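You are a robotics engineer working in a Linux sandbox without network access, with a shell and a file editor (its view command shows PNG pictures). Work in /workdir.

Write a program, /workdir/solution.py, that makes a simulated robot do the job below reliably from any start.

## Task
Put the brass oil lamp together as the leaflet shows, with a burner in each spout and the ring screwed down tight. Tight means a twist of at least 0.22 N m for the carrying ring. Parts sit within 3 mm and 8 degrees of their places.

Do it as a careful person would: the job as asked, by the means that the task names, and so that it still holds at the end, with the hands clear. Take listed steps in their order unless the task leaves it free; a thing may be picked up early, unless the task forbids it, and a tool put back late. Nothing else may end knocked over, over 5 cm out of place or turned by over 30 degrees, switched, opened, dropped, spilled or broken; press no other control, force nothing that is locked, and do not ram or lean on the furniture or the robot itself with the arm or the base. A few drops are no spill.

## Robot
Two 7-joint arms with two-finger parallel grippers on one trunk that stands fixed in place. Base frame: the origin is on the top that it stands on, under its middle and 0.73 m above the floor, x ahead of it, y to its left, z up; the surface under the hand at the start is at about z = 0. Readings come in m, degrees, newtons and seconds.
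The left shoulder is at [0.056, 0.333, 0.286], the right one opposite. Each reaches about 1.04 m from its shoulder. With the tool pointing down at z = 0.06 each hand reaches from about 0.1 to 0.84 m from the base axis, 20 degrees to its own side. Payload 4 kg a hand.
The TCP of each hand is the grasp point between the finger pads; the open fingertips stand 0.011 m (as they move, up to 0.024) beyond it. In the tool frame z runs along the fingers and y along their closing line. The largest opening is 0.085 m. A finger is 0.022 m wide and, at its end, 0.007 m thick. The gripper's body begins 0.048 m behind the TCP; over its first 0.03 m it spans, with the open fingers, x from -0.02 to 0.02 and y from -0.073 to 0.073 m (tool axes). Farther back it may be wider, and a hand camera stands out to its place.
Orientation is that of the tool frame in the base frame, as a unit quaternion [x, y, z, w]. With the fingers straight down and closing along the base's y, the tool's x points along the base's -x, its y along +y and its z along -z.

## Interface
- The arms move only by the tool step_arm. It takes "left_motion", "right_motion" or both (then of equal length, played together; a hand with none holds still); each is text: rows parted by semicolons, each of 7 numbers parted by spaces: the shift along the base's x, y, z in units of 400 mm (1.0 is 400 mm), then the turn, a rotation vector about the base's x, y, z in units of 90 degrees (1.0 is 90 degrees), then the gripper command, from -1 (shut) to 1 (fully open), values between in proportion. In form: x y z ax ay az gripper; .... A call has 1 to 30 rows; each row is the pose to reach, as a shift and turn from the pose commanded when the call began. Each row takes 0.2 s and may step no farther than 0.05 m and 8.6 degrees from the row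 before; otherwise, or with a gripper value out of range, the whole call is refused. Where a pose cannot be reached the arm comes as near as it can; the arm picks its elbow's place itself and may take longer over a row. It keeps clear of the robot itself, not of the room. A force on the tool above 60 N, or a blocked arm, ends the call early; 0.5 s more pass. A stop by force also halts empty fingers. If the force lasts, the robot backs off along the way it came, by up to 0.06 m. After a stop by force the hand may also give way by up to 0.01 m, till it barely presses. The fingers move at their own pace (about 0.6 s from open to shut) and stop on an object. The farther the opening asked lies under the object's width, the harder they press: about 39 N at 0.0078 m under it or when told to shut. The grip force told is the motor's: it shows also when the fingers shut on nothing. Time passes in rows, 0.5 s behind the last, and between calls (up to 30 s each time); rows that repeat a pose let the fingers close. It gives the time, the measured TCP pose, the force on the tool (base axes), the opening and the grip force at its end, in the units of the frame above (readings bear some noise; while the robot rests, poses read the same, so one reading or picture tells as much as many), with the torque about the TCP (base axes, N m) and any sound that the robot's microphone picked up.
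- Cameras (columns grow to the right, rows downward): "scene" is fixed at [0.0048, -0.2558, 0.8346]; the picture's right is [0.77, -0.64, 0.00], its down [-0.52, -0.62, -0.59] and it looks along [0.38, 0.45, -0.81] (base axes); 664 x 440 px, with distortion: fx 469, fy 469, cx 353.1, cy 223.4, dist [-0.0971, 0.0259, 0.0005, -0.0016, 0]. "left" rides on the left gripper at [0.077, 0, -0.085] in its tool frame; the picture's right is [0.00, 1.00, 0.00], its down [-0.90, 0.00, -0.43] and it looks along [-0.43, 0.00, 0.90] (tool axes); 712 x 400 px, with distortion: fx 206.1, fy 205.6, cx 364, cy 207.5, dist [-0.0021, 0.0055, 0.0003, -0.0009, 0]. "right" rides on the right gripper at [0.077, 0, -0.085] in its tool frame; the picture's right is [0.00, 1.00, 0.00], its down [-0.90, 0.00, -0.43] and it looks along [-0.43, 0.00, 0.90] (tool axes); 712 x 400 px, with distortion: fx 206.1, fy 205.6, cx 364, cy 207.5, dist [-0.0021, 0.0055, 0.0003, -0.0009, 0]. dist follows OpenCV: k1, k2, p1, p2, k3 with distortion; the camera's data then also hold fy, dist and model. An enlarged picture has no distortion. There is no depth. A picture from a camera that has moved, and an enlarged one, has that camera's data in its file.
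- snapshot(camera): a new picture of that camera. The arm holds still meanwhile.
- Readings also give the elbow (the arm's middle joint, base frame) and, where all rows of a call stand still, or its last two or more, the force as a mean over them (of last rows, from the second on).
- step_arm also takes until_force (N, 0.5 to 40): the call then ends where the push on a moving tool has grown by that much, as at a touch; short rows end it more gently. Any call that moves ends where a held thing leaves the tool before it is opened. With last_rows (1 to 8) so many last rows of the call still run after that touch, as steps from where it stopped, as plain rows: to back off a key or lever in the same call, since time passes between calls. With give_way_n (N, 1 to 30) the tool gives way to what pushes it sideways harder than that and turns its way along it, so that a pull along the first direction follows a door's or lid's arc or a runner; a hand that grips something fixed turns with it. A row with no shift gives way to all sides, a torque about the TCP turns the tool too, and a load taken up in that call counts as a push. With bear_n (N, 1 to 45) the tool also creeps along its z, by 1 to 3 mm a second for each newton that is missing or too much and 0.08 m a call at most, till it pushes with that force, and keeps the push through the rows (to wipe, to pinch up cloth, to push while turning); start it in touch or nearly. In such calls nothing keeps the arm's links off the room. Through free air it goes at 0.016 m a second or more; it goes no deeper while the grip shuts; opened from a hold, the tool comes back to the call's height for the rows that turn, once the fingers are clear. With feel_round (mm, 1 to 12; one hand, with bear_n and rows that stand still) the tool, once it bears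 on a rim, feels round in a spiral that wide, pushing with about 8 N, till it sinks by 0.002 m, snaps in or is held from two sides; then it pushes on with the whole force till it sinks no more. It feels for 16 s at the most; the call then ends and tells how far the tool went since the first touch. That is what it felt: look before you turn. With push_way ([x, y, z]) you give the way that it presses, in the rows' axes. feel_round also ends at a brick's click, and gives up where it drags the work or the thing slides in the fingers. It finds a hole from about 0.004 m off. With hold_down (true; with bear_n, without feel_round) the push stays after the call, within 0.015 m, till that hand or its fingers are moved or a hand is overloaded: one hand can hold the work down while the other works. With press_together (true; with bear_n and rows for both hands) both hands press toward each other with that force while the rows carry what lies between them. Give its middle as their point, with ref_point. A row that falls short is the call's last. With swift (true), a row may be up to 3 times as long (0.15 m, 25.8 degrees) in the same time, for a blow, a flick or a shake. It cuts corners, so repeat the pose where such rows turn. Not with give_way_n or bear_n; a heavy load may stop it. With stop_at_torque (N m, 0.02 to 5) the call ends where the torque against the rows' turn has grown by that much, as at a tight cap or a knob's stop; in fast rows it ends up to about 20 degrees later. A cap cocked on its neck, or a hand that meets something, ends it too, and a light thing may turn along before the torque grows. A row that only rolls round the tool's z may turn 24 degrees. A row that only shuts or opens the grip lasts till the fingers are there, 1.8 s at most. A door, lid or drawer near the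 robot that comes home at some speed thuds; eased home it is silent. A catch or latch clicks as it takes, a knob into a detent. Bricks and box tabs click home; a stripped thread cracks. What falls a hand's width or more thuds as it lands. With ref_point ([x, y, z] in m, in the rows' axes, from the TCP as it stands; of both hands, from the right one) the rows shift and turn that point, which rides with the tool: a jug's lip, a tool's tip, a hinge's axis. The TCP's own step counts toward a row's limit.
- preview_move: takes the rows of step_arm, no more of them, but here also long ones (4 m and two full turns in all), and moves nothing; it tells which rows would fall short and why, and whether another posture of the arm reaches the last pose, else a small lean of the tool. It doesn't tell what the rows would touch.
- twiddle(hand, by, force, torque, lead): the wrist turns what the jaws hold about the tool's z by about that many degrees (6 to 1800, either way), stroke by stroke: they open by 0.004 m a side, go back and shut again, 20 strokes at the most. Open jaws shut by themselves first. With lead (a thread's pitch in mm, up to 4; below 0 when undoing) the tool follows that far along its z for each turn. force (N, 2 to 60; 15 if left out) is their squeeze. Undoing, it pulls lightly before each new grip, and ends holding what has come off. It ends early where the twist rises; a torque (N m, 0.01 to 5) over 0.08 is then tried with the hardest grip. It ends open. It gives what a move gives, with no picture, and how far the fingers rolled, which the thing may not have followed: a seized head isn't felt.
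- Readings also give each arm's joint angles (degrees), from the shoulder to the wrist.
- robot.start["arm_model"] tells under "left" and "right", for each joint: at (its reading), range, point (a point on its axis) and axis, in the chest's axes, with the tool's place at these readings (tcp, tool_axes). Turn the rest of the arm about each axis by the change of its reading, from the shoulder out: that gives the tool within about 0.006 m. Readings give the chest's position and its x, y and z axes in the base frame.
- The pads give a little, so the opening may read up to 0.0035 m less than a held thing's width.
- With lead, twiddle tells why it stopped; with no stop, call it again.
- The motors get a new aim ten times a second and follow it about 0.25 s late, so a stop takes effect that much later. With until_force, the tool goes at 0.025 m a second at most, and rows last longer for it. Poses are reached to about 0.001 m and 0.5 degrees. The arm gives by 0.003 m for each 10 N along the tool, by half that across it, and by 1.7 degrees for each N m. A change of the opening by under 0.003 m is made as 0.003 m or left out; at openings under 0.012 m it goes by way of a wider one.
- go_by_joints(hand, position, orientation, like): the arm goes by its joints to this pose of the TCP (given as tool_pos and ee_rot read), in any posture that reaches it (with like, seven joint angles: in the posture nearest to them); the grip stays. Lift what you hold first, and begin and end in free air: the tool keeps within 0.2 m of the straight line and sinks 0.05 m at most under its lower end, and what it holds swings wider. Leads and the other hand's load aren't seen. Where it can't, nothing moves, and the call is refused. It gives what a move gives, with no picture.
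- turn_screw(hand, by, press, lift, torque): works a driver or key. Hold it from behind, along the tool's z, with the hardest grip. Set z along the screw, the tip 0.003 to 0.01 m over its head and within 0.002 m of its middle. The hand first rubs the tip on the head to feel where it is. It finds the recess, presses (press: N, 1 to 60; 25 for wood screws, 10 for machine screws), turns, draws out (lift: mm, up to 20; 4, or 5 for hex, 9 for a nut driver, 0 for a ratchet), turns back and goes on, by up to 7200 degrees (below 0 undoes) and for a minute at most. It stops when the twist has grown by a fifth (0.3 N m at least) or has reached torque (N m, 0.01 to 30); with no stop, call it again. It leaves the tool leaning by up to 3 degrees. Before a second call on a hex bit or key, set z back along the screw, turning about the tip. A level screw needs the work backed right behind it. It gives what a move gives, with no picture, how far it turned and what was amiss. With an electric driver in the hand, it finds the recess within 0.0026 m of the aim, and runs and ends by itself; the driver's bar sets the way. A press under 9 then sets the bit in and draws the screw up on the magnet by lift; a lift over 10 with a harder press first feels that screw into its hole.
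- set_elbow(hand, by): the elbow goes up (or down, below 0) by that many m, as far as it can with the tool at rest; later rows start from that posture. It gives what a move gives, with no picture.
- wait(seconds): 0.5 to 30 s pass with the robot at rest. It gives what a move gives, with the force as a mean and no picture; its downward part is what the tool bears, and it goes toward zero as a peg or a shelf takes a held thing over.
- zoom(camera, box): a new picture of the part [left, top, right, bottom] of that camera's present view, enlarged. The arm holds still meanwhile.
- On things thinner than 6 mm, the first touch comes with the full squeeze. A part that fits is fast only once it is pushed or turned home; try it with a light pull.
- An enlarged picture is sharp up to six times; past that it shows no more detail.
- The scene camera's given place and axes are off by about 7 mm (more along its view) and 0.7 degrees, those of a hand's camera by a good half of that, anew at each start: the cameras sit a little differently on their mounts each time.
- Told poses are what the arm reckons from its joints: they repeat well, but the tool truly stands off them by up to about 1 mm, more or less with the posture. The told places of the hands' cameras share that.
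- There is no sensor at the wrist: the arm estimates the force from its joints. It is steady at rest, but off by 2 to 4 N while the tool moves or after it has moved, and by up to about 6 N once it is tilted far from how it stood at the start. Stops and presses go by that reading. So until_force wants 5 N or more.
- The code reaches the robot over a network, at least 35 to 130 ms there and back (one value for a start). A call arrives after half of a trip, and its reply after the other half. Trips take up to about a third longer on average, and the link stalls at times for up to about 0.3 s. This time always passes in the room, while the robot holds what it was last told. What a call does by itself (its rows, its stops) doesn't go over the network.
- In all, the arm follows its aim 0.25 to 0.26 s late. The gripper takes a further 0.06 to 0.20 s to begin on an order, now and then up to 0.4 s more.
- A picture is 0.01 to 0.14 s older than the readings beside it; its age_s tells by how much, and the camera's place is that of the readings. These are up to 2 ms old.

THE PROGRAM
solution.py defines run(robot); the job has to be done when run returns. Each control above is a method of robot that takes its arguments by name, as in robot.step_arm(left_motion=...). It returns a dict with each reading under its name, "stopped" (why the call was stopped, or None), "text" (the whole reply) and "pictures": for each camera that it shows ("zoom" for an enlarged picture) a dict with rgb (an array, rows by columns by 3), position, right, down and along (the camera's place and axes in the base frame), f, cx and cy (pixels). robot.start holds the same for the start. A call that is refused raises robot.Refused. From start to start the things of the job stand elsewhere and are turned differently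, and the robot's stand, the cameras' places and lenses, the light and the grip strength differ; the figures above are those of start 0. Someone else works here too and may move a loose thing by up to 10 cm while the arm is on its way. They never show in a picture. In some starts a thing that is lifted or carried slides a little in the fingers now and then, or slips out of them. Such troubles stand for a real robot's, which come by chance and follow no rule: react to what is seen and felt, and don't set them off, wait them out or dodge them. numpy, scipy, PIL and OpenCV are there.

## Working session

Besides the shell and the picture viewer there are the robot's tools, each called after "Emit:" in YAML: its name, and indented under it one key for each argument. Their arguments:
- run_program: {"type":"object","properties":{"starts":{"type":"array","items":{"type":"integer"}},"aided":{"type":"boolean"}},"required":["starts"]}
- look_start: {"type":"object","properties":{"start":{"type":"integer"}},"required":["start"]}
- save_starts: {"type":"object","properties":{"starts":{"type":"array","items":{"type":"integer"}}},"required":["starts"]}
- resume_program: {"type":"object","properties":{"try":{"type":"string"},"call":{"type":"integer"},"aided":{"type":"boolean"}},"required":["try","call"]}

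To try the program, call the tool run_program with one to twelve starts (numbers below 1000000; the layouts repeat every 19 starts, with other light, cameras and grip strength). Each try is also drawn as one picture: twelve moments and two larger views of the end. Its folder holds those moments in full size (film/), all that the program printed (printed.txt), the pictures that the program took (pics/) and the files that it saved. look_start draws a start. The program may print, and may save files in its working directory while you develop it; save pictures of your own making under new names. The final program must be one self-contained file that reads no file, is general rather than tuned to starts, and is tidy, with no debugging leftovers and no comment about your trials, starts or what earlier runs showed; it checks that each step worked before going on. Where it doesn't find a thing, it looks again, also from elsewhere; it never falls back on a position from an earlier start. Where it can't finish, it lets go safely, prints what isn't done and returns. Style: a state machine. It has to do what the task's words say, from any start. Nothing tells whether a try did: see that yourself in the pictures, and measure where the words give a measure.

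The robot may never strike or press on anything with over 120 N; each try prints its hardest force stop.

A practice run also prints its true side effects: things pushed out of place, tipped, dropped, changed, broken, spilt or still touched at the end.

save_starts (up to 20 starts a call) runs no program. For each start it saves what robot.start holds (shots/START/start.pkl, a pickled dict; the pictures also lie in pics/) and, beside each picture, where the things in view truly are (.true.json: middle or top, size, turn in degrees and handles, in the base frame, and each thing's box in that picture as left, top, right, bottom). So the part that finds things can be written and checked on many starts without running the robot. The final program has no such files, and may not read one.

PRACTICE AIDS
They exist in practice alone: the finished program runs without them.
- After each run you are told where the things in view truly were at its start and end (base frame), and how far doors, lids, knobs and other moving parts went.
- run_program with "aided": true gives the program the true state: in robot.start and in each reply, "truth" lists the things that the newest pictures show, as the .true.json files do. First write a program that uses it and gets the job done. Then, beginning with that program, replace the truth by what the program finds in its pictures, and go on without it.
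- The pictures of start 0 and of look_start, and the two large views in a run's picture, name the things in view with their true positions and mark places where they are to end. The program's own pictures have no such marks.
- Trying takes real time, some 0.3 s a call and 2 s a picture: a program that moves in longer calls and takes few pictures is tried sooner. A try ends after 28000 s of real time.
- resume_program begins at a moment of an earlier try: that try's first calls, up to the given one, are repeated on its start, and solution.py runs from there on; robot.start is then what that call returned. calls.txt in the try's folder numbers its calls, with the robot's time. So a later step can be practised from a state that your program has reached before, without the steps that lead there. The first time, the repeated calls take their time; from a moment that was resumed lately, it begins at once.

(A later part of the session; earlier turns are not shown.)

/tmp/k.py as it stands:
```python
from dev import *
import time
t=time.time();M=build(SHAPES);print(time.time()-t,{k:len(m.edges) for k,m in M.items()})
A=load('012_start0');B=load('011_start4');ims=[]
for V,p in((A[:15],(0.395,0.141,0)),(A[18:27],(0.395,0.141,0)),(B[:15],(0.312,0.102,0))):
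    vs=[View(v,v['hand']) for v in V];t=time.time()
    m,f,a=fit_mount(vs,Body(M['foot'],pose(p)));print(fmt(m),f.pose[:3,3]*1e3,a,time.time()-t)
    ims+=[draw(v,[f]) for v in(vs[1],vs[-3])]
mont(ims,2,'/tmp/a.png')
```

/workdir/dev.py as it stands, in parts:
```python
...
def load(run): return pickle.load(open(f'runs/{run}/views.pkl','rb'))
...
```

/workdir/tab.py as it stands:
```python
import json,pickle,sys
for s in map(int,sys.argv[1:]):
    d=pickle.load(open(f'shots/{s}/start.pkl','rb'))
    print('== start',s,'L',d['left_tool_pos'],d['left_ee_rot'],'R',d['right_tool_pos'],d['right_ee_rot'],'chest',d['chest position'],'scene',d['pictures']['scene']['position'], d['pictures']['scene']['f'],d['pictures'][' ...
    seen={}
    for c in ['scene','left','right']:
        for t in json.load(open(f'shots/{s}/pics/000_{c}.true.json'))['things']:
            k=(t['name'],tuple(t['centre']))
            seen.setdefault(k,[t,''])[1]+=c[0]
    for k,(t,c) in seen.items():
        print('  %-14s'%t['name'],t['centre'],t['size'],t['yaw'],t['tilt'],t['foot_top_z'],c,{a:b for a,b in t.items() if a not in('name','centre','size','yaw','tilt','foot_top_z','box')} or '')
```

```bash
cd /workdir; cat src/m1_geometry.py src/m2_models.py
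```

```text
"""Assembles the brass oil lamp: font, four burners, dome, shade holder, carrying ring.

Every part has a small solid model.  The models are matched to enlarged pictures of the hand
cameras to find the parts, and they serve to plan grips and paths that touch nothing else.
The job itself is the state machine at the end of this file.
"""
from dataclasses import dataclass

import cv2
import numpy as np
from scipy import ndimage
from scipy.spatial.transform import Rotation

MM = 0.001
UP = np.array([0.0, 0.0, 1.0])
HANDS = ("left", "right")


# ---------------------------------------------------------------- poses

def pose(place=(0, 0, 0), axes=None):
    out = np.eye(4)
    out[:3, 3] = place
    if axes is not None:
        out[:3, :3] = axes
    return out


def turn(axis, degrees):
    """Pose that turns about 'x', 'y' or 'z'."""
    return pose(axes=Rotation.from_euler(axis, degrees, degrees=True).as_matrix())


def twist(step):
    """Pose of a small step: three shifts, then a rotation vector."""
    return pose(step[:3], Rotation.from_rotvec(step[3:]).as_matrix())


def step_of(frame):
    return np.r_[frame[:3, 3], Rotation.from_matrix(frame[:3, :3]).as_rotvec()]


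def inverse(frame):
    return pose(-frame[:3, :3].T @ frame[:3, 3], frame[:3, :3].T)


def carry(frame, points):
    return np.asarray(points) @ frame[:3, :3].T + frame[:3, 3]


def shifted(frame, by):
    return pose(frame[:3, 3] + by, frame[:3, :3])


def unit(vectors):
    return vectors / np.maximum(np.linalg.norm(vectors, axis=-1, keepdims=True), 1e-12)


def apart(a, b):
    """Distance in m and angle in degrees between two poses."""
    angle = Rotation.from_matrix(a[:3, :3] @ b[:3, :3].T).magnitude()
    return np.linalg.norm(a[:3, 3] - b[:3, 3]), np.degrees(angle)


def tilt_of(frame):
    return np.degrees(np.arccos(np.clip(frame[2, 2], -1, 1)))


def yaw_of(frame):
    return np.degrees(np.arctan2(frame[1, 0], frame[0, 0]))


def least_turn(a, b):
    """Rotation matrix that takes direction a to direction b the shortest way."""
    return Rotation.align_vectors([b], [a])[0].as_matrix()


def adjoint(frame):
    """Takes a small step given in the frame to the same step in its parent frame."""
    axes = frame[:3, :3]
    return np.block([[axes, np.cross(frame[:3, 3], axes.T).T], [np.zeros((3, 3)), axes]])


# ---------------------------------------------------------------- solids

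class Solid:
    """A flat outline (mm, anticlockwise), spun about z or, with half, drawn out along y."""

    def __init__(self, outline, half=None, frame=None, brass=True):
        self.outline = np.array(outline, float) * MM
        self.half = None if half is None else half * MM
        self.frame = np.eye(4) if frame is None else frame
        self.back = inverse(self.frame)
        self.brass = brass
        low, high = self.outline.min(0), self.outline.max(0)
        if half is None:
            self.box = np.array([[-high[0], -high[0], low[1]], [high[0], high[0], high[1]]])
        else:
            self.box = np.array([[low[0], -self.half, low[1]], [high[0], self.half, high[1]]])
        self.cell = max(0.2 * MM, (high - low).max() / 300)
        self.corner = low - 2 * self.cell
        self.table = self._tabulate(np.ceil((high - low) / self.cell).astype(int) + 5)

    def _sides(self):
        sides = zip(self.outline, np.roll(self.outline, -1, 0))
        return [(a, b) for a, b in sides if self.half is not None or a[0] > 0 or b[0] > 0]

    def _tabulate(self, shape):
        grid = self.corner + np.moveaxis(np.indices(shape), 0, -1) * self.cell
        if self.half is None:
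            grid[..., 0] = np.abs(grid[..., 0])
        nearest, inside = np.full(shape, np.inf), np.zeros(shape, bool)
        for a, b in self._sides():
            along = np.clip((grid - a) @ (b - a) / ((b - a) @ (b - a)), 0, 1)
            nearest = np.minimum(nearest, np.linalg.norm(grid - a - along[..., None] * (b - a), axis=-1))
            if a[1] != b[1]:
                crossing = a[0] + (grid[..., 1] - a[1]) * (b[0] - a[0]) / (b[1] - a[1])
                inside ^= ((a[1] > grid[..., 1]) != (b[1] > grid[..., 1])) & (grid[..., 0] < crossing)
        return np.where(inside, -nearest, nearest)

    def own_distance(self, points):
        """Signed distance of points given in the solid's own frame."""
        x, y, z = points[..., 0], points[..., 1], points[..., 2]
        u = ((np.hypot(x, y) if self.half is None else x) - self.corner[0]) / self.cell
        v = (z - self.corner[1]) / self.cell
        i = np.clip(u, 0, self.table.shape[0] - 1)
        j = np.clip(v, 0, self.table.shape[1] - 1)
        flat = self.table[(i + 0.5).astype(int), (j + 0.5).astype(int)]
        flat = np.where(flat > 0, np.hypot(flat, np.hypot(u - i, v - j) * self.cell), flat)
        if self.half is None:
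            return flat
        side = np.abs(y) - self.half
        return np.where((flat > 0) & (side > 0), np.hypot(flat, side), np.maximum(flat, side))

    def distance(self, points):
        return self.own_distance(carry(self.back, points))

    def hides(self, points, eye):
        """Which points lie inside or, seen from the eye, behind this solid."""
        points, eye = carry(self.back, points), carry(self.back, eye)
        rays = eye - points
        rays[rays == 0] = 1e-12
        cuts = (self.box[:, None] - points) / rays
        first, last = np.maximum(cuts.min(0).max(1), 0), np.minimum(cuts.max(0).min(1), 1)
        near = np.flatnonzero(first < last)
        steps = first[near, None] + (last - first)[near, None] * np.linspace(0, 1, 32) ** 1.5
        hidden = np.zeros(len(points), bool)
        walked = points[near, None] + steps[..., None] * rays[near, None]
        hidden[near] = (self.own_distance(walked) < -0.25 * MM).any(1)
        return hidden

    def edges(self, gap):
        """Samples of all possible edges: point, tangent and the normals of the faces on both sides."""
        ends = np.roll(self.outline, -1, 0)
        normals = unit((ends - self.outline)[:, ::-1] * [1, -1])
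        found = []
        for a, b, before, normal in zip(self.outline, ends, np.roll(normals, 1, 0), normals):
            count = max(1, round(np.linalg.norm(b - a) / gap))
            line = a + (np.arange(count)[:, None] + 0.5) / count * (b - a)
            make = self._spun_edges if self.half is None else self._drawn_edges
            found += make(a, line, unit(b - a), before, normal, gap)
        found = np.concatenate([np.stack(np.broadcast_arrays(*f), -2).reshape(-1, 4, 3) for f in found])
        found = found @ self.frame[:3, :3].T
        found[:, 0] += self.frame[:3, 3]
        return found

    @staticmethod
    def _spun_edges(corner, line, way, before, normal, gap):
        if line[:, 0].max() == 0:
            return []
        count = max(24, round(2 * np.pi * max(corner[0], line[-1, 0]) / gap))
        angles, half = np.arange(count) * 2 * np.pi / count, np.pi / count

        def spin(flat, at):
            r, z = np.moveaxis(np.asarray(flat), -1, 0)[..., None]
            return np.stack(np.broadcast_arrays(r * np.cos(at), r * np.sin(at), z), -1)

        found = [(spin(line, angles), spin(way, angles), spin(normal, angles - half), spin(normal, angles + half))]
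        if corner[0] > 0:
            found.append((spin(corner, angles), spin((1, 0), angles + np.pi / 2),
                          spin(before, angles), spin(normal, angles)))
        return found

    def _drawn_edges(self, corner, line, way, before, normal, gap):
        across = np.array([0.0, 1.0, 0.0])
        count = max(1, round(2 * self.half / gap))
        depths = ((np.arange(count)[:, None] + 0.5) / count * 2 - 1) * self.half
        corner, line, way, before, normal = (np.insert(f, 1, 0, axis=-1) for f in (corner, line, way, before, normal))
        return [(corner + depths * across, across, before, normal)] + [
            (line + side * self.half * across, way, normal, side * across) for side in (-1, 1)]


def block(x, y, z, frame=None, brass=False):
    """Box between the given bounds (mm)."""
    middle = pose((0, (y[0] + y[1]) / 2 * MM, 0))
    return Solid([(x[0], z[0]), (x[1], z[0]), (x[1], z[1]), (x[0], z[1])], abs(y[1] - y[0]) / 2,
                 middle if frame is None else frame @ middle, brass)


def bar(start, end, radius, frame=None, brass=True):
    """Round bar between two points (mm)."""
    way = np.subtract(end, start, dtype=float)
    length = np.linalg.norm(way)
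    own = pose(np.multiply(start, MM), least_turn(UP, way))
    return Solid([(0, 0), (radius, 0), (radius, length), (0, length)], None,
                 own if frame is None else frame @ own, brass)


class Model:
    """A rigid thing made of solids.  folds: how often it repeats about its z (0: it is round)."""

    def __init__(self, name, solids, folds=1, gap=0.8 * MM):
        self.name, self.solids, self.folds = name, solids, folds
        edges = [solid.edges(gap) for solid in solids]
        brass = np.concatenate([np.full(len(e), s.brass) for e, s in zip(edges, solids)])
        edges = np.concatenate(edges)
        outer = self.distance(edges[:, 0]) > -0.3 * MM
        self.edges = edges[outer & brass]
        self.surface = edges[outer, 0]
        low, high = self.surface.min(0), self.surface.max(0)
        self.middle = (low + high) / 2
        self.radius = np.linalg.norm(self.surface - self.middle, axis=1).max()

    def distance(self, points):
        return np.min([solid.distance(points) for solid in self.solids], axis=0)

    def hides(self, points, eye):
        return np.any([solid.hides(points, eye) for solid in self.solids], axis=0)


def thinned(points, cell):
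    """Indices of one point for each cell of a grid."""
    return np.unique(np.floor(points / cell).astype(int), axis=0, return_index=True)[1]


@dataclass(eq=False)
class Body:
    """A model at a pose."""
    model: Model
    pose: np.ndarray

    @property
    def middle(self):
        return carry(self.pose, self.model.middle)

    def distance(self, points):
        return self.model.distance(carry(inverse(self.pose), points))

    def hides(self, points, eye):
        back = inverse(self.pose)
        return self.model.hides(carry(back, points), carry(back, eye))


# ---------------------------------------------------------------- the things of the job (mm)

SPOUT_REACH, SPOUT_TOP = 66, 33
QUARTERS = [turn("z", 90 * k) for k in range(4)]
HALVES = QUARTERS[::2]

SHAPES = dict(
    foot=[(0, 0), (62, 0), (62, 5), (52, 6), (47, 16), (18, 31), (10, 41), (15, 44.5), (9, 50), (17, 68), (10, 88), (16, 93), (16, 100), (4, 100), (4, 207), (3.7, 207.3), (3.7, 220.5), (2.8, 222), (0, 222)],
    font=[(4.5, 0), (14.5, 0), (15, 3), (26, 11), (26, 30.5), (23.5, 37), (19, 40.5), (22, 43), (22, 46), (4.5, 46)],
    arm=[(24, 10), (48, 12), (59, 16), (59, 28.5), (24, 28.5)],
    spout=[(0, 14), (5.5, 14), (10, 20), (10, 33), (6.5, 33), (5, 31), (5, 21), (0, 21)],
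    burner=[(0, 0), (2.7, 0), (4.5, 3), (4.5, 10), (8, 10), (8, 12), (7, 13), (7, 24), (8, 25.5), (8, 27), (3, 29.5), (0, 29.5)],
    dome=[(4.5, 0), (22, 0), (22, 3), (18, 10), (8, 15.5), (11.3, 20), (11.3, 33), (8, 37), (10.5, 40), (4.5, 40)],
    hub=[(4.5, 0), (12, 0), (12, 2.5), (11, 3.5), (11, 18.5), (12, 19.5), (12, 22), (4.5, 22)],
    shield=[(0, 1.4), (16, 8), (24, 27), (24, 45), (10, 42.2), (0, 48), (-10, 42.2), (-24, 45), (-24, 27), (-16, 8)],
    socket=[(4.2, 0), (10.5, 0), (10.5, 4), (8.5, 6), (8.5, 18), (5, 22), (0, 22), (0, 16), (4.2, 16)],
    loop=[(13, -4), (22, -4), (22, 4), (13, 4)],
    branch=[(10, 12), (28, 8), (45, 15), (64, 15)],
)


def build(s):
    path = [(x, 0, z) for x, z in s["branch"]]
    return dict(
        foot=Model("foot", [Solid(s["foot"])], 0),
        font=Model("font", [Solid(s["font"])] + [Solid(s["arm"], 6, q) for q in QUARTERS]
                   + [Solid(s["spout"], None, q @ pose((SPOUT_REACH * MM, 0, 0))) for q in QUARTERS], 4),
        burner=Model("burner", [Solid(s["burner"]), bar((0, 0, 29), (0, 0, 34), 2.7, brass=False)], 0, 0.5 * MM),
        dome=Model("dome", [Solid(s["dome"])], 0),
        shade=Model("shade holder", [Solid(s["hub"])]
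                    + [Solid(s["shield"], 1, h @ pose((64 * MM, 0, 0)) @ turn("z", 90)) for h in HALVES]
                    + [bar(a, b, 2.3, h) for h in HALVES for a, b in zip(path, path[1:])], 2),
        ring=Model("ring", [Solid(s["socket"]), Solid(s["loop"], None, pose((0, 0, 41 * MM)) @ turn("x", 90))], 2))
```

```bash
cd /workdir; cat src/m3_vision.py dev.py mont.py build.sh vw.py
```

```text
# ---------------------------------------------------------------- pictures

def ramp(values, low, high):
    return np.clip((values - low) / (high - low), 0, 1)


def brassness(rgb):
    """How much each pixel looks like brass, 0 to 1."""
    r, g, b = np.moveaxis(np.log(cv2.GaussianBlur(rgb, (0, 0), 0.8) + 6), -1, 0)
    yellow = (g - b) - 0.35 * np.maximum(r - g, 0)
    return (ramp(yellow, 0.3, 0.5) * ramp(r - g, -0.1, -0.02)).astype(np.float32)


class View:
    """An enlarged picture with the pose of its camera."""

    def __init__(self, picture, hand, mount=None, gains=1.0):
        self.rgb = picture["rgb"].astype(np.float32)
        self.brass = brassness(self.rgb * np.float32(gains))
        self.f, self.centre = picture["f"], np.array([picture["cx"], picture["cy"]])
        self.size = np.array(self.rgb.shape[1::-1])
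        axes = np.array([picture[k] for k in ("right", "down", "along")]).T
        self.told = pose(picture["position"], Rotation.from_matrix(axes).as_matrix())
        self.camera = self.told if mount is None else self.told @ mount
        self.hand = hand
        self.blockers = []

    @property
    def eye(self):
        return self.camera[:3, 3]

    def project(self, points):
        local = (points - self.eye) @ self.camera[:3, :3]
        return self.centre + self.f * local[..., :2] / np.maximum(local[..., 2:], 1e-3)

    def rays(self, pixels):
        flat = (np.asarray(pixels, float) - self.centre) / self.f
        return np.insert(flat, 2, 1, axis=-1) @ self.camera[:3, :3].T

    def shows(self, pixels, border=0):
        return ((pixels >= border) & (pixels <= self.size - 1 - border)).all(-1)

    def scale(self, point):
        """Pixels per m at that point."""
        return self.f / max((point - self.eye) @ self.camera[:3, 2], 1e-3)


def visible_edges(view, body, others=(), creases=True, spacing=4.0):
    """The body's edges as the view shows them: points, pixels, outward normals, is-outline."""
    points, tangents, first, second = np.moveaxis(body.model.edges, 1, 0)
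    eye = carry(inverse(body.pose), view.eye)
    sight = eye - points
    front1, front2 = np.einsum("ij,ij->i", first, sight) > 0, np.einsum("ij,ij->i", second, sight) > 0
    convex = np.einsum("ij,ij->i", np.cross(first, second), tangents) != 0
    outline = (front1 != front2) & convex
    sharp = front1 & front2 & (np.einsum("ij,ij->i", first, second) < 0.3) & creases
    keep = np.flatnonzero(outline | sharp)
    world = carry(body.pose, points[keep])
    pixels = view.project(world)
    inside = view.shows(pixels, 3)
    keep, world, pixels = keep[inside], world[inside], pixels[inside]
    if len(keep):
        free = ~body.model.hides(points[keep], eye)
        keep, world, pixels = keep[free], world[free], pixels[free]
        few = thinned(pixels, spacing)
        for other in [*others, *view.blockers]:
            few = few[~other.hides(world[few], view.eye)]
        keep, world, pixels = keep[few], world[few], pixels[few]
    axes = body.pose[:3, :3].T
    along = view.project(world + tangents[keep] @ axes * 1e-4) - pixels
    normals = unit(along[:, ::-1] * [1, -1])
    outward = view.project(world + (first[keep] + second[keep]) @ axes * 1e-4) - pixels
    normals *= np.where(np.einsum("ij,ij->i", normals, outward) < 0, -1, 1)[:, None]
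    return world, pixels, normals, outline[keep], keep


@dataclass
class Matches:
    """For each edge point: how its pixel moves with the body, and the edges that the picture offers."""
    slopes: np.ndarray
    offsets: np.ndarray
    scores: np.ndarray
    outline: np.ndarray
    scale: float


def match_edges(view, body, reach, others=(), creases=True):
    """Searches along the normals of the predicted edges, reach m to either side."""
    scale = view.scale(body.middle)
    world, pixels, normals, outline, keep = visible_edges(view, body, others, creases)
    if len(world) < 4:
        return Matches(np.zeros((0, 6)), np.zeros((0, 4)), np.zeros((0, 4)), np.zeros(0, bool), scale)
    span = int(np.clip(reach * scale, 3, 90)) + 4
    steps = np.arange(-span, span + 0.25, 0.5)
    lines = pixels[:, None] + steps[:, None] * normals[:, None]
    aside = (normals[:, ::-1] * [1, -1])[:, None]

    def sample(image):
        return np.mean([cv2.remap(image, (lines + k * aside).astype(np.float32), None, cv2.INTER_LINEAR,
                                  borderMode=cv2.BORDER_REPLICATE) for k in (-1.2, 0, 1.2)], axis=0)

    colour, brass = sample(view.rgb), sample(view.brass)
    change = np.linalg.norm(ndimage.gaussian_filter1d(colour, 1.6, axis=1, order=1), axis=2)
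    level = ndimage.uniform_filter1d(colour.mean(2), 9, axis=1) + 30
    peak = np.zeros(change.shape, bool)
    peak[:, 8:-8] = ((change >= np.roll(change, 1, 1)) & (change > np.roll(change, -1, 1)))[:, 8:-8]
    brass = ndimage.uniform_filter1d(brass, 5, axis=1)
    inner, outer = np.roll(brass, 5, 1), np.roll(brass, -5, 1)
    kind = 0.25 * np.maximum(inner, outer) * creases + outline[:, None] * np.maximum(inner - outer, 0)
    score = ramp(change / level, 0.004, 0.03) * kind * peak * view.shows(lines, 2)
    best = np.argsort(-score, axis=1)[:, :4]
    before, at, after = (np.take_along_axis(change, np.clip(best + k, 0, len(steps) - 1), 1) for k in (-1, 0, 1))
    offsets = steps[best] + 0.25 * (after - before) / np.maximum(2 * at - before - after, 1e-6)
    local = (world - view.eye) @ view.camera[:3, :3]
    pull = np.c_[normals, -np.einsum("ij,ij->i", normals, local[:, :2]) / local[:, 2]] * view.f / local[:, 2:]
    pull = pull @ view.camera[:3, :3].T @ body.pose[:3, :3]
    slopes = np.c_[pull, np.cross(carry(inverse(body.pose), world), pull)]
    out = Matches(slopes, offsets, np.take_along_axis(score, best, 1), outline, scale)
    out.keep = keep
    return out


def solve_matches(matches, slopes, reach, stiffness, pull):
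    """Step that brings the predicted edges onto the pictured ones, against a spring; and its information."""
    offsets, scores = (np.concatenate([getattr(m, k) for m in matches]) for k in ("offsets", "scores"))
    scale = np.concatenate([np.full(len(m.scores), m.scale) for m in matches])
    slopes = np.concatenate(slopes)
    step = np.zeros(len(pull))
    for width in np.geomspace(reach, reach / 4, 7):
        width = np.maximum(width * scale, 1.0)[:, None]
        misses = offsets - (slopes @ step)[:, None]
        likely = scores * np.exp(-0.5 * (misses / width) ** 2)
        weights = likely * likely.max(1, keepdims=True) / (likely.sum(1, keepdims=True) + 1e-6) / (4 + width ** 2)
        information = (slopes * weights.sum(1)[:, None]).T @ slopes + stiffness
        step = np.linalg.solve(information, slopes.T @ (weights * offsets).sum(1) + pull)
    return step, information


def agreement(matches):
    """Share of the predicted outline that has a pictured edge right on it."""
    hits = [((np.abs(m.offsets) < max(1.5, 0.3 * MM * m.scale)) & (m.scores > 0.05)).any(1)[m.outline] for m in matches]
    hits = np.concatenate(hits)
    return hits.mean() if len(hits) >= 12 else 0.0


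def fit_pose(views, body, reach, slack=(0.02,) * 3 + (0.3,) * 3, others=()):
    """Moves the body onto its edges in the views.  slack: how far each own axis may stray (m, rad)."""
    stiffness = np.diag(1 / np.square(slack))
    moved = Body(body.model, body.pose)
    for now in np.geomspace(reach, 0.5 * MM, 3 + int(np.log2(reach / MM + 1) * 1.5)):
        matches = [match_edges(view, moved, now, others, now < 2.5 * MM) for view in views]
        home = step_of(inverse(moved.pose) @ body.pose)
        step, _ = solve_matches(matches, [m.slopes for m in matches], now, stiffness, stiffness @ home)
        moved.pose = moved.pose @ twist(step)
    return moved, agreement([match_edges(view, moved, 0.5 * MM, others) for view in views])


def fit_mount(views, foot, others=()):
    """Finds how one hand's camera truly sits, from views of the foot, which stands upright on the table."""
    slack = np.r_[[5 * MM] * 3, [np.radians(0.5)] * 3, 0.02, 0.02]
    stiffness = np.diag(1 / slack ** 2)
    foot, mount = Body(foot.model, foot.pose), np.eye(4)
    for reach in np.geomspace(12 * MM, 0.7 * MM, 10):
        for view in views:
            view.camera = view.told @ mount
        matches = [match_edges(view, foot, reach, others, reach < 2 * MM) for view in views]
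        slopes = [np.c_[-m.slopes @ adjoint(inverse(foot.pose) @ view.camera), m.slopes[:, :2]]
                  for m, view in zip(matches, views)]
        step, _ = solve_matches(matches, slopes, reach, stiffness, stiffness @ np.r_[-step_of(mount), 0, 0])
        mount = mount @ twist(step[:6])
        foot.pose = foot.pose @ pose((*step[6:], 0))
    for view in views:
        view.camera = view.told @ mount
    return mount, foot, agreement([match_edges(view, foot, 0.7 * MM, others) for view in views])
from lib import *
import pickle
from PIL import Image
from mont import mont
np.set_printoptions(precision=2,suppress=True,linewidth=170)
def load(run): return pickle.load(open(f'runs/{run}/views.pkl','rb'))
def draw(view,bodies,z=1,others=()):
    im=cv2.resize(view.rgb.astype('u1'),None,fx=z,fy=z,interpolation=cv2.INTER_CUBIC)
    for b in bodies:
        e=visible_edges(view,b,[o for o in [*bodies,*others] if o is not b])
        for p,o in zip(e[1],e[3]): cv2.circle(im,tuple(np.round(((p+0.5)*z-0.5)*16).astype(int)),12,(255,0,0) if o else (0,80,255),-1,cv2.LINE_AA,4)
    return Image.fromarray(im)
def fmt(T): 
    s=step_of(T);return '%s mm %s deg'%(s[:3]*1e3,np.degrees(s[3:]))
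import pickle,sys
from PIL import Image,ImageDraw
def mont(ims,cols,out,labels=None):
    w=max(i.width for i in ims);h=max(i.height for i in ims)
    rows=(len(ims)+cols-1)//cols
    W=Image.new('RGB',(w*cols,h*rows))
    for i,m in enumerate(ims):
        W.paste(m,(w*(i%cols),h*(i//cols)))
        if labels: ImageDraw.Draw(W).text((w*(i%cols)+4,h*(i//cols)+4),str(labels[i]),fill=(255,255,0))
    W.save(out)
if __name__=='__main__':
    cam=sys.argv[1]; ss=list(map(int,sys.argv[3:]))
    ims=[Image.fromarray(pickle.load(open(f'shots/{s}/start.pkl','rb'))['pictures'][cam]['rgb']) for s in ss]
    mont(ims,3,sys.argv[2],ss)
#!/bin/sh
cd /workdir; cat src/m[0-9]_*.py > lib.py
import pickle,sys
from PIL import Image
from mont import mont
V=pickle.load(open(sys.argv[1]+'/views.pkl','rb'))
idx=list(map(int,sys.argv[3:])) or range(len(V))
cols=int(sys.argv[2])
mont([Image.fromarray(V[i]['rgb']) for i in idx],cols,'/tmp/a.png',['%d %s'%(i,V[i]['name']) for i in idx])
```

```bash
cd /workdir; cat src/exp_base.py; cat src/e5.py
```

```text
import numpy as np, pickle, time
from scipy.spatial.transform import Rotation as Rot
def pose(R,p):
    T=np.eye(4);T[:3,:3]=R;T[:3,3]=p;return T
def tool(r,h): return pose(Rot.from_quat(r[h+'_ee_rot']).as_matrix(),r[h+'_tool_pos'])
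CAM=np.eye(4)
CAM[:3,0]=[0,1,0];CAM[:3,1]=[-0.9018,0,-0.4321];CAM[:3,2]=[-0.4321,0,0.9018];CAM[:3,3]=[0.077,0,-0.085]
def ori(az,tilt,roll):
    """tool z tilted by tilt toward azimuth az; roll 0: camera trails (below), 180: camera leads (on top)"""
    D=np.diag([-1.,1,-1])
    return (Rot.from_euler('z',az,degrees=True)*Rot.from_euler('y',-tilt,degrees=True)).as_matrix()@D@Rot.from_euler('z',roll,degrees=True).as_matrix()
class X:
    def __init__(s,robot):
        s.robot=robot;s.r=robot.start;s.cmd={h:tool(s.r,h) for h in('left','right')};s.g={'left':1,'right':1};s.pics=[]
    def move(s,h,T,g=None,step=0.045,hold=0,**kw):
        if g is None:g=s.g[h]
        s.g[h]=g
        A=s.cmd[h];d=T[:3,3]-A[:3,3];w=Rot.from_matrix(T[:3,:3]@A[:3,:3].T).as_rotvec(degrees=True)
        n=int(max(1,np.ceil(np.linalg.norm(d)/step),np.ceil(np.linalg.norm(w)/8)))
        assert n+hold<=30
        fr=[(i+1)/n for i in range(n)]+[1]*hold
        rows='; '.join(' '.join('%.5f'%v for v in [*(d*f/0.4),*(w*f/90),g]) for f in fr)
        t=time.time()
        s.r=s.robot.step_arm(**{h+'_motion':rows},**kw)
        M=tool(s.r,h)
        s.cmd[h]=T.copy() if not s.r['stopped'] else M
        print('move',h,n,'err mm',np.round((M[:3,3]-T[:3,3])*1e3,1),'deg',np.round(Rot.from_matrix(M[:3,:3]@T[:3,:3].T).as_rotvec(degrees=True),2),s.r['stopped'],'q',s.r[h+'_joint angles'],'F',s.r[h+'_contact_force'],'w',s.r[h+'_width'],'%.1fs'%(time.time()-t),list(s.r.get('pictures',{})))
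        return s.r
    def zoom(s,h,p,rad,name):
        C=tool(s.r,h)@CAM;q=np.linalg.inv(C)@np.r_[p,1]
        u=364+206*q[0]/q[2];v=207.5+206*q[1]/q[2];k=max(206*rad*np.linalg.norm(q[:3])/q[2]**2,30)
        box=[int(max(0,u-k)),int(max(0,v-k)),int(min(712,u+k)),int(min(400,v+k))]
        t=time.time()
        r=s.robot.zoom(camera=h,box=box);P=dict(r['pictures']['zoom']);P['name']=name;P['hand']=h;P['tool']=tool(s.r,h);P['truth']=r.get('truth');P['width']=s.r[h+'_width']
        print('zoom',name,box,r['text'][:10],'%.1fs'%(time.time()-t))
        s.pics.append(P);return P
    def view(s,h,p,R,dist,row=-15):
        """tool pose with orientation R from which p is seen at dist, row degrees below the optical axis"""
        d=R@CAM[:3,:3]@np.array([0,np.sin(np.radians(row)),np.cos(np.radians(row))])
        return pose(R,np.array(p)-d*dist-R@CAM[:3,3])
    def save(s): pickle.dump(s.pics,open('views.pkl','wb'))
SG={'left':np.array([-1,1,1,1,1,1,1.]),'right':np.array([1,1,-1,1,-1,1,-1.])}
SH={'left':np.array([0.06,0.333,0.286]),'right':np.array([0.06,-0.333,0.286])}
L1,L2,L3=0.4208,0.3143,0.3095
LIM=np.array([175,126,175,145,175,117,175.])
def zyz(R,flip):
    b=np.arccos(np.clip(R[...,2,2],-1,1))*flip
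    return np.arctan2(R[...,1,2]*flip,R[...,0,2]*flip),b,np.arctan2(R[...,2,1]*flip,-R[...,2,0]*flip)
def ik(h,T):
    W=T[:3,3]-L3*T[:3,2];d=W-SH[h];D=np.linalg.norm(d)
    if D>L1+L2 or D<0.2:return np.zeros((0,7)),np.zeros(0)
    u=d/D;up=np.array([0,0,1.])-u[2]*u;up/=np.linalg.norm(up);sd=np.cross(u,up)
    a=(L1**2-L2**2+D*D)/(2*D);r=np.sqrt(L1**2-a*a);psi=np.radians(np.arange(-90,91,10.)+.01)
    E=a*u+r*(np.cos(psi)[:,None]*up+np.sin(psi)[:,None]*sd)
    z3=E/L1;z4=(d-E)/L2;y=np.cross(z3,z4);y/=np.linalg.norm(y,axis=1)[:,None]
    R3=np.stack([np.cross(y,z3),y,z3],-1);R4=np.stack([np.cross(y,z4),y,z4],-1)
    q4=np.arccos((z3*z4).sum(1));Rw=R4.transpose(0,2,1)@T[:3,:3]@np.diag([-1,-1,1.])
    Q=np.concatenate([np.stack([*zyz(R3,f),q4,*zyz(Rw,g)],1) for f in(1,-1) for g in(1,-1)])
    return np.degrees(Q)*SG[h],np.tile(np.degrees(psi),4)
def best(h,T,q0):
    Q,psi=ik(h,T)
    if not len(Q):return None
    m=(LIM-np.abs(Q)).min(1)
    c=np.abs(psi)*0.3+np.maximum(0,25-m)*3+np.abs(Q-q0).sum(1)*0.05+1e3*(m<3)
    i=c.argmin();return Q[i] if m[i]>=3 else None
def jump(s,h,T):
    q=best(h,T,np.array(s.r[h+'_joint angles']))
    print('jump',h,np.round(T[:3,3],3),None if q is None else np.round(q))
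    t=time.time();t0=s.r['time_s']
    s.r=s.robot.go_by_joints(hand=h,position=T[:3,3].tolist(),orientation=Rot.from_matrix(T[:3,:3]).as_quat().tolist(),**({} if q is None else dict(like=q.tolist())))
    M=tool(s.r,h);s.cmd[h]=T.copy()
    print('   err',np.round((M[:3,3]-T[:3,3])*1e3,1),s.r[h+'_joint angles'],s.r['stopped'],'real %.1f sim %.1f'%(time.time()-t,s.r['time_s']-t0))
X.jump=jump
def up(T,dz): 
    T=T.copy();T[2,3]+=dz;return T
def fk(h,q):
    a=np.radians(q)*SG[h];R=np.eye(3);p=SH[h].copy();pts=[]
    for i,(ax,l) in enumerate(zip('zyzyzyz',(0,0,L1,0,L2,0,L3))):
        R=R@Rot.from_euler(ax,a[i]).as_matrix();p=p+R[:,2]*l
        if l:pts.append(p)
    return pose(R@np.diag([-1,-1,1.]),p),pts
def canon(h,T):
    Q,psi=ik(h,T);n=len(Q)//4;Q=Q[:n];psi=psi[:n]
    m=(LIM-np.abs(Q)).min(1);c=np.abs(psi)*0.3+np.maximum(0,25-m)*3
    return Q[c.argmin()]
def swing(s,h,T):
    q0=canon(h,s.cmd[h]);q1=canon(h,T);A=s.cmd[h]
    qa=np.array(s.r[h+'_joint angles']);q0[6]+=360*np.round((qa[6]-q0[6])/360)
    N=60
    while True:
        Rs=[fk(h,q0+(q1-q0)*f)[0][:3,:3] for f in np.linspace(0,1,N+1)]
        mx=max(np.degrees(Rot.from_matrix(a@b.T).magnitude()) for a,b in zip(Rs,Rs[1:]))
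        n=int(np.ceil(max(N*mx/7.5,np.linalg.norm(T[:3,3]-A[:3,3])/0.045,1)));break
    P=[pose(fk(h,q0+(q1-q0)*f)[0][:3,:3],A[:3,3]+(T[:3,3]-A[:3,3])*f) for f in np.linspace(0,1,n+1)[1:]]
    while P:
        part,P=P[:20],P[20:];A=s.cmd[h]
        rows='; '.join(' '.join('%.5f'%v for v in [*((B[:3,3]-A[:3,3])/0.4),*(Rot.from_matrix(B[:3,:3]@A[:3,:3].T).as_rotvec(degrees=True)/90),s.g[h]]) for B in part)
        s.r=s.robot.step_arm(**{h+'_motion':rows});s.cmd[h]=part[-1]
    M=tool(s.r,h)
    print('swing',h,n,np.round((M[:3,3]-T[:3,3])*1e3,1),s.r['stopped'],np.round(q1),s.r[h+'_joint angles'])
X.swing=swing
def run(robot):
    x=X(robot)
    tr={}
    for t in robot.start['truth']: tr.setdefault(t['name'],[]).append(t)
    C=lambda n:np.array(tr[n][0]['centre'])
    try:
        foot=C('lamp foot');h='right'
        x.swing('left',pose(ori(0,0,180),[0.4,0.45,0.4]))
        for az,tilt in ((0,0),(90,0),(180,0),(-90,0),(90,25)):
                p=foot*[1,1,0]+[0,0,0.09]
                T=x.view(h,p,ori(az,tilt,0),0.4,0);x.swing(h,pose(x.cmd[h][:3,:3],[*x.cmd[h][:2,3],0.36]));x.swing(h,T)
                x.zoom(h,p,0.11,'cal');x.zoom(h,foot*[1,1,0],0.07,'cal');x.zoom(h,foot*[1,1,0]+[0,0,0.19],0.04,'cal')
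        for n,rad in(('shade holder',0.04),('carrying ring',0.036)):
            p=C(n);y=tr[n][0]['yaw']
            for az,row in((y,-25),(y,5),(y+180,5),(y+90,5)):
                T=x.view(h,p,ori(az,0,0),0.21,row);x.swing(h,pose(x.cmd[h][:3,:3],[*x.cmd[h][:2,3],0.25]));x.swing(h,up(T,0.1));x.move(h,T)
                x.zoom(h,p,rad*(1.7 if n[0]=='s' and az!=y+90 else 1),n)
    finally: x.save()
```

```bash
cd /workdir; ./build.sh; python3 - < /tmp/k.py
```

```text
0.2389671802520752 {'foot': 84269, 'font': 35808, 'burner': 7346, 'dome': 14634, 'shade': 10596, 'ring': 10906}
[-1.73  0.51 -1.9 ] mm [ 0.29 -0.23 -0.29] deg [395.03 139.63   0.  ] 0.8523381709283575 2.351414918899536
[-3.14 -2.23 -3.14] mm [-0.1   0.32 -0.32] deg [395.6  139.48   0.  ] 0.8739758095981272 1.436936855316162
[ 1.78 -2.57 -0.56] mm [-0.27  0.07  0.34] deg [309.77 102.12   0.  ] 0.841743119266055 2.4679923057556152
```

View /workdir/start0/pics/000_scene.png

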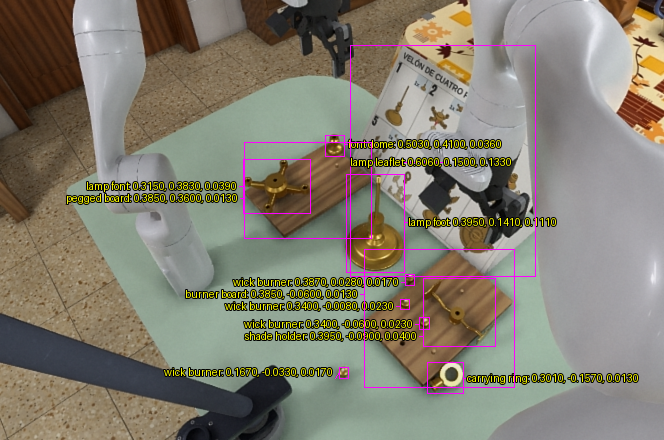

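View /tmp/a.png

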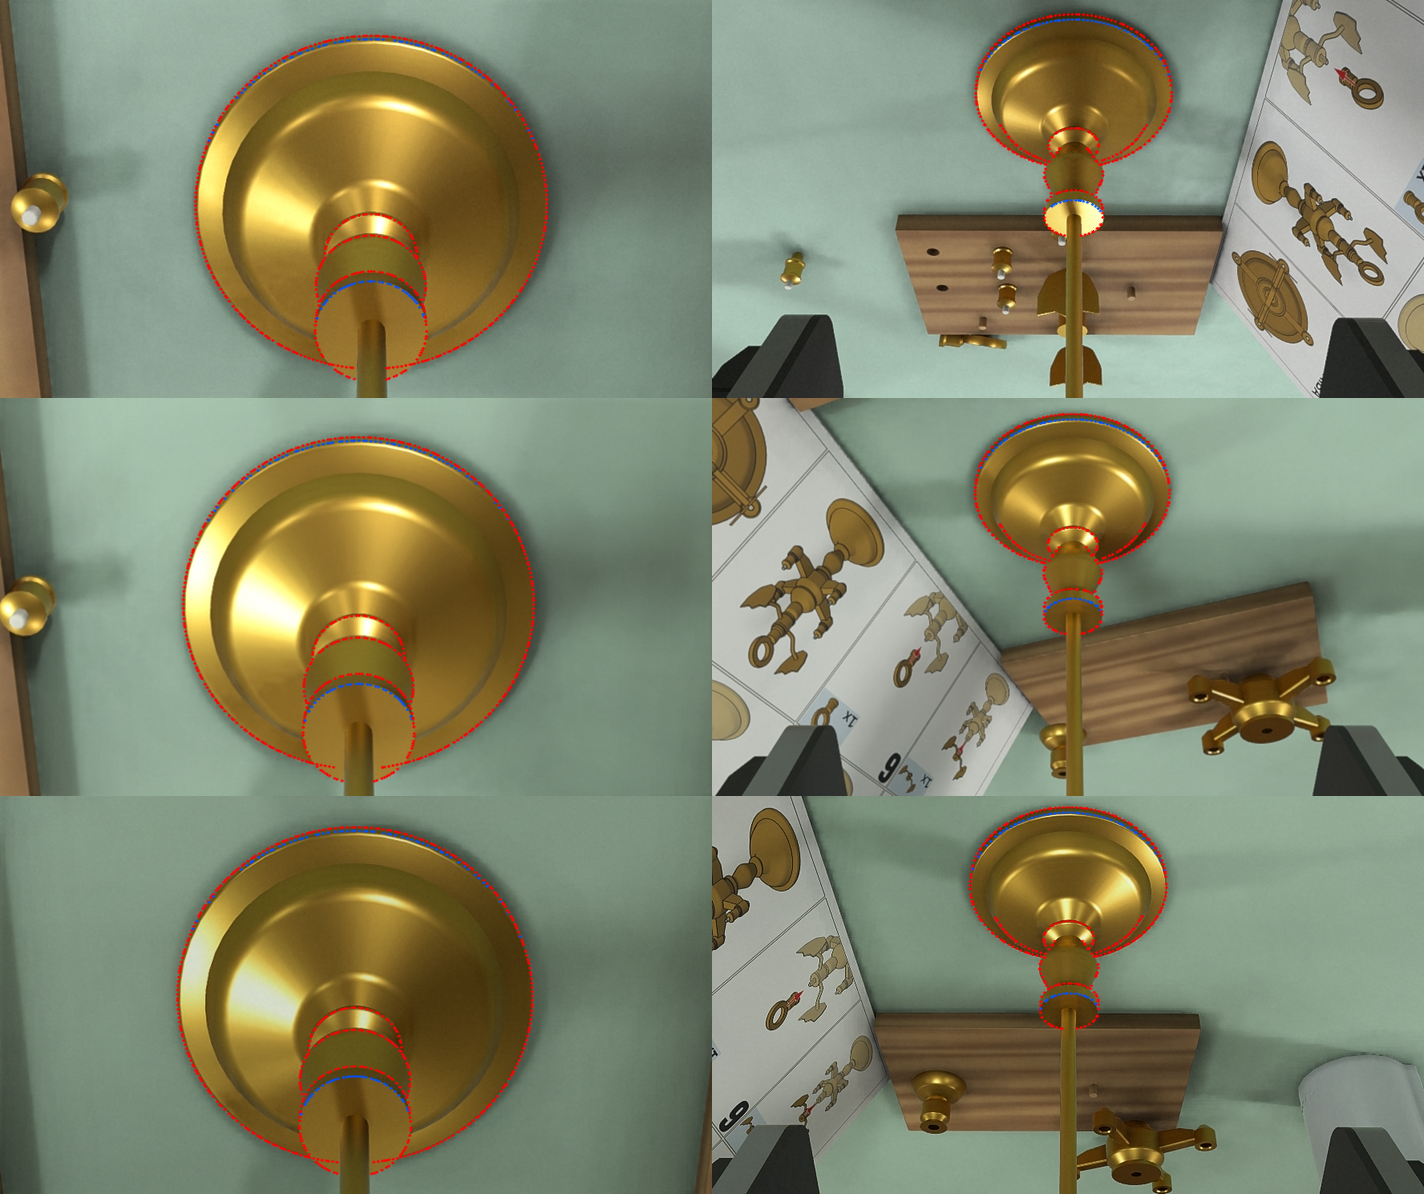

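```bash
cd /workdir; sed -i 's|self.cell = max(0.2 \* MM, (high - low).max() / 300)|self.cell = max(0.15 * MM, np.sqrt(np.prod(high - low) / 3e5))|' src/m1_geometry.py; ./build.sh; python3 - < /tmp/k.py; python3 - <<E
from dev import *
for r in ['003_start3','009_start0','010_start0','011_start4','012_start0']:
    V=load(r);print(r)
    for i,v in enumerate(V):
        if v['name']!='cal': print('  ',i,v['name'],v['hand'],'f %.0f'%v['f'],np.round(v['position'],3),np.round(v['along'],2))
E
python3 tab.py 0 3 4
```

```text
0.37412095069885254 {'foot': 90953, 'font': 35800, 'burner': 7346, 'dome': 14634, 'shade': 10570, 'ring': 10908}
[-1.2   0.08 -2.12] mm [ 0.24 -0.3  -0.15] deg [395.09 139.75   0.  ] 0.8500934579439252 2.8564376831054688
[-1.68 -2.6  -2.97] mm [-0.15  0.1   0.09] deg [395.59 139.55   0.  ] 0.8781259892371004 1.3359646797180176
[-3.01 -2.72 -0.68] mm [-0.29  0.75 -1.1 ] deg [309.9  101.97   0.  ] 0.8570367619754921 2.178518772125244
003_start3
   0 burner_top right f 1297 [0.21 0.01 0.21] [ 0.43  0.   -0.9 ]
   1 ring_top right f 817 [ 0.28 -0.2   0.22] [ 0.43  0.   -0.9 ]
   2 shade_top right f 482 [ 0.37 -0.15  0.26] [ 0.43  0.   -0.9 ]
   3 dome_top left f 929 [0.45 0.45 0.22] [ 0.43  0.   -0.9 ]
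   4 font_top left f 479 [0.25 0.41 0.28] [ 0.43  0.   -0.9 ]
009_start0
   0 own lamp font left f 350 [0.24 0.39 0.44] [ 0.43 -0.04 -0.9 ]
   1 side lamp font right f 567 [ 0.26 -0.09  0.6 ] [ 0.    0.77 -0.64]
   2 hand right f 383 [ 0.26 -0.09  0.6 ] [ 0.    0.77 -0.64]
   3 side lamp font right f 564 [ 0.26 -0.09  0.6 ] [-0.    0.77 -0.64]
   4 hand right f 383 [ 0.26 -0.09  0.6 ] [-0.    0.77 -0.64]
   5 own font dome left f 348 [0.43 0.41 0.44] [ 0.43 -0.   -0.9 ]
   6 side font dome right f 1372 [ 0.26 -0.09  0.6 ] [-0.    0.77 -0.64]
   7 hand right f 383 [ 0.26 -0.09  0.6 ] [-0.    0.77 -0.64]
   8 side font dome right f 1385 [ 0.26 -0.09  0.6 ] [-0.    0.77 -0.64]
   9 hand right f 383 [ 0.26 -0.09  0.6 ] [-0.    0.77 -0.64]
   10 foot right f 710 [ 0.5  -0.26  0.28] [-0.26  0.95 -0.17]
   11 foot right f 1297 [ 0.5  -0.26  0.28] [-0.26  0.95 -0.17]
   12 foot right f 1362 [ 0.5  -0.26  0.28] [-0.26  0.95 -0.17]
   13 shade right f 927 [ 0.5  -0.26  0.28] [-0.26  0.95 -0.17]
   14 font right f 1362 [ 0.5  -0.26  0.28] [-0.26  0.95 -0.17]
   15 leaf right f 293 [ 0.5  -0.26  0.28] [-0.26  0.95 -0.17]
010_start0
   0 font left f 826 [0.49 0.36 0.15] [-0.64  0.06 -0.76]
   1 dome left f 1238 [0.59 0.48 0.15] [-0.46 -0.45 -0.76]
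011_start4
   15 shade holder right f 502 [ 0.41 -0.23  0.23] [ 0.43 -0.04 -0.9 ]
   16 shade holder right f 605 [ 0.31 -0.22  0.2 ] [ 0.43 -0.04 -0.9 ]
   17 shade holder right f 610 [ 0.52 -0.24  0.2 ] [-0.43  0.05 -0.9 ]
   18 shade holder right f 1034 [ 0.41 -0.34  0.2 ] [ 0.04  0.43 -0.9 ]
   19 carrying ring right f 950 [ 0.29 -0.18  0.23] [-0.38  0.21 -0.9 ]
   20 carrying ring right f 1151 [ 0.38 -0.23  0.2 ] [-0.38  0.21 -0.9 ]
   21 carrying ring right f 1151 [ 0.19 -0.13  0.21] [ 0.38 -0.21 -0.9 ]
   22 carrying ring right f 1151 [ 0.34 -0.09  0.2 ] [-0.21 -0.38 -0.9 ]
012_start0
   15 font left f 962 [0.48 0.52 0.04] [-0.77 -0.64 -0.  ]
   16 font left f 973 [0.33 0.6  0.04] [-0.08 -1.    0.  ]
   17 dome left f 1362 [0.5  0.61 0.04] [-0. -1. -0.]
   27 foot right f 1362 [ 0.44 -0.1   0.2 ] [-0.18  0.98 -0.01]
   28 foot right f 1362 [ 0.44 -0.1   0.12] [-0.18  0.98 -0.  ]
   29 foot right f 1168 [ 0.44 -0.1   0.12] [-0.18  0.98 -0.  ]
   30 foot right f 1103 [ 0.44 -0.1   0.12] [-0.18  0.98 -0.  ]
   31 shade right f 1362 [ 0.41 -0.34  0.05] [-0.05  1.   -0.  ]
   32 grip right f 801 [ 0.35 -0.29  0.3 ] [-0.18  0.98 -0.  ]
   33 grip right f 1360 [ 0.35 -0.29  0.3 ] [-0.18  0.98 -0.  ]
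   34 grip right f 801 [ 0.35 -0.29  0.3 ] [-0.18  0.98 -0.  ]
   35 grip right f 1360 [ 0.35 -0.29  0.3 ] [-0.18  0.98 -0.  ]
   36 grip right f 801 [ 0.35 -0.29  0.3 ] [-0.18  0.98 -0.  ]
   37 grip right f 1360 [ 0.35 -0.29  0.3 ] [-0.18  0.98 -0.  ]
   38 grip right f 801 [ 0.35 -0.29  0.3 ] [-0.18  0.98 -0.  ]
   39 grip right f 1360 [ 0.35 -0.29  0.3 ] [-0.18  0.98 -0.  ]
   40 grip right f 801 [ 0.35 -0.29  0.3 ] [-0.18  0.98 -0.  ]
   41 grip right f 1360 [ 0.35 -0.29  0.3 ] [-0.18  0.98 -0.  ]
== start 0 L [0.4278, 0.3349, 0.3439] [0.001, 1.0, 0.0, 0.001] R [0.3713, -0.0572, 0.3263] [0.0, 1.0, -0.001, 0.001] chest [0.0, 0.0002, 0.2858] scene [ 0.0048 -0.2558  0.8346] 469.0 206.1
  lamp foot      [0.395, 0.141, 0.111] [0.124, 0.124, 0.222] -68.0 0 [0.0, 0.222] slr 
  lamp font      [0.315, 0.383, 0.039] [0.152, 0.152, 0.046] -50.0 0 [0.016, 0.062] slr 
  wick burner    [0.387, 0.028, 0.017] [0.016, 0.016, 0.034] -94.0 0 [0.0, 0.034] slr 
  wick burner    [0.167, -0.033, 0.017] [0.016, 0.016, 0.034] 49.0 0 [0.0, 0.034] slr 
  wick burner    [0.34, -0.008, 0.023] [0.016, 0.016, 0.034] -90.0 0 [0.006, 0.04] slr 
  wick burner    [0.34, -0.06, 0.023] [0.016, 0.016, 0.034] -90.0 0 [0.006, 0.04] slr 
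  font dome      [0.503, 0.41, 0.036] [0.044, 0.044, 0.04] 105.0 0 [0.016, 0.056] slr 
  shade holder   [0.395, -0.09, 0.04] [0.13, 0.048, 0.048] 93.0 0 [0.016, 0.064] slr 
  carrying ring  [0.301, -0.157, 0.013] [0.044, 0.021, 0.063] 84.0 85 [-0.009, 0.035] slr 
  burner board   [0.385, -0.06, 0.013] [0.16, 0.25, 0.026] -90.0 0 [0.0, 0.026] slr 
  pegged board   [0.385, 0.36, 0.013] [0.16, 0.25, 0.026] -90.0 0 [0.0, 0.026] slr 
  lamp leaflet   [0.606, 0.15, 0.133] [0.42, 0.193, 0.265] -90.0 0 [0.0, 0.265] slr 
== start 3 L [0.4343, 0.327, 0.2768] [-0.001, 1.0, -0.001, 0.001] R [0.4502, -0.0921, 0.2878] [0.001, 1.0, 0.0, 0.0] chest [0.0001, -0.0001, 0.2858] scene [ 0.0091 -0.1372  0.9875] 477.5 206.1
  lamp foot      [0.337, 0.121, 0.111] [0.124, 0.124, 0.222] -79.0 0 [0.0, 0.222] slr 
  lamp font      [0.249, 0.415, 0.025] [0.152, 0.152, 0.046] -160.0 7 [-0.01, 0.06] slr 
  wick burner    [0.335, -0.001, 0.008] [0.016, 0.016, 0.034] -178.0 90 [-0.002, 0.017] slr 
  wick burner    [0.171, -0.128, 0.017] [0.016, 0.016, 0.034] -118.0 0 [0.0, 0.034] slr 
  wick burner    [0.213, 0.008, 0.008] [0.016, 0.016, 0.034] 11.0 90 [-0.002, 0.017] slr 
  wick burner    [0.29, -0.11, 0.023] [0.016, 0.016, 0.034] -90.0 0 [0.006, 0.04] slr 
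  font dome      [0.453, 0.447, 0.016] [0.044, 0.044, 0.04] -154.0 106 [-0.017, 0.049] slr 
  shade holder   [0.372, -0.147, 0.04] [0.13, 0.048, 0.048] 59.0 0 [0.016, 0.064] slr 
  carrying ring  [0.283, -0.203, 0.017] [0.044, 0.021, 0.063] -168.0 77 [-0.001, 0.035] slr 
  pegged board   [0.335, 0.31, 0.013] [0.16, 0.25, 0.026] -90.0 0 [0.0, 0.026] slr 
  lamp leaflet   [0.556, 0.1, 0.133] [0.42, 0.193, 0.265] -90.0 0 [0.0, 0.265] slr 
  burner board   [0.335, -0.11, 0.013] [0.16, 0.25, 0.026] -90.0 0 [0.0, 0.026] slr 
== start 4 L [0.484, 0.2478, 0.2624] [0.0, 1.0, 0.0, 0.001] R [0.5354, -0.092, 0.2615] [0.0, 1.0, 0.0, 0.0] chest [-0.0001, -0.0001, 0.2859] scene [-0.1903 -0.378   0.8335] 550.5 206.1
  lamp foot      [0.312, 0.102, 0.111] [0.124, 0.124, 0.222] -128.0 0 [0.0, 0.222] slr 
  lamp font      [0.25, 0.383, 0.039] [0.152, 0.152, 0.046] 117.0 0 [0.016, 0.062] slr 
  wick burner    [0.204, -0.022, 0.017] [0.016, 0.016, 0.034] 11.0 0 [0.0, 0.034] slr 
  wick burner    [0.106, -0.075, 0.017] [0.016, 0.016, 0.034] 173.0 0 [0.0, 0.034] slr 
  wick burner    [0.29, -0.058, 0.023] [0.016, 0.016, 0.034] -90.0 0 [0.006, 0.04] slr 
  wick burner    [0.319, -0.256, 0.017] [0.016, 0.016, 0.034] -53.0 0 [0.0, 0.034] slr 
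  font dome      [0.42, 0.31, 0.036] [0.044, 0.044, 0.04] -90.0 0 [0.016, 0.056] slr 
  shade holder   [0.417, -0.231, 0.021] [0.13, 0.048, 0.048] -6.0 67 [-0.011, 0.053] slr 
  carrying ring  [0.285, -0.178, 0.024] [0.044, 0.021, 0.063] 151.0 96 [0.01, 0.038] slr 
  lamp leaflet   [0.556, 0.1, 0.133] [0.42, 0.193, 0.265] -90.0 0 [0.0, 0.265] slr 
  pegged board   [0.335, 0.31, 0.013] [0.16, 0.25, 0.026] -90.0 0 [0.0, 0.026] slr 
  burner board   [0.335, -0.11, 0.013] [0.16, 0.25, 0.026] -90.0 0 [0.0, 0.026] slr 
```

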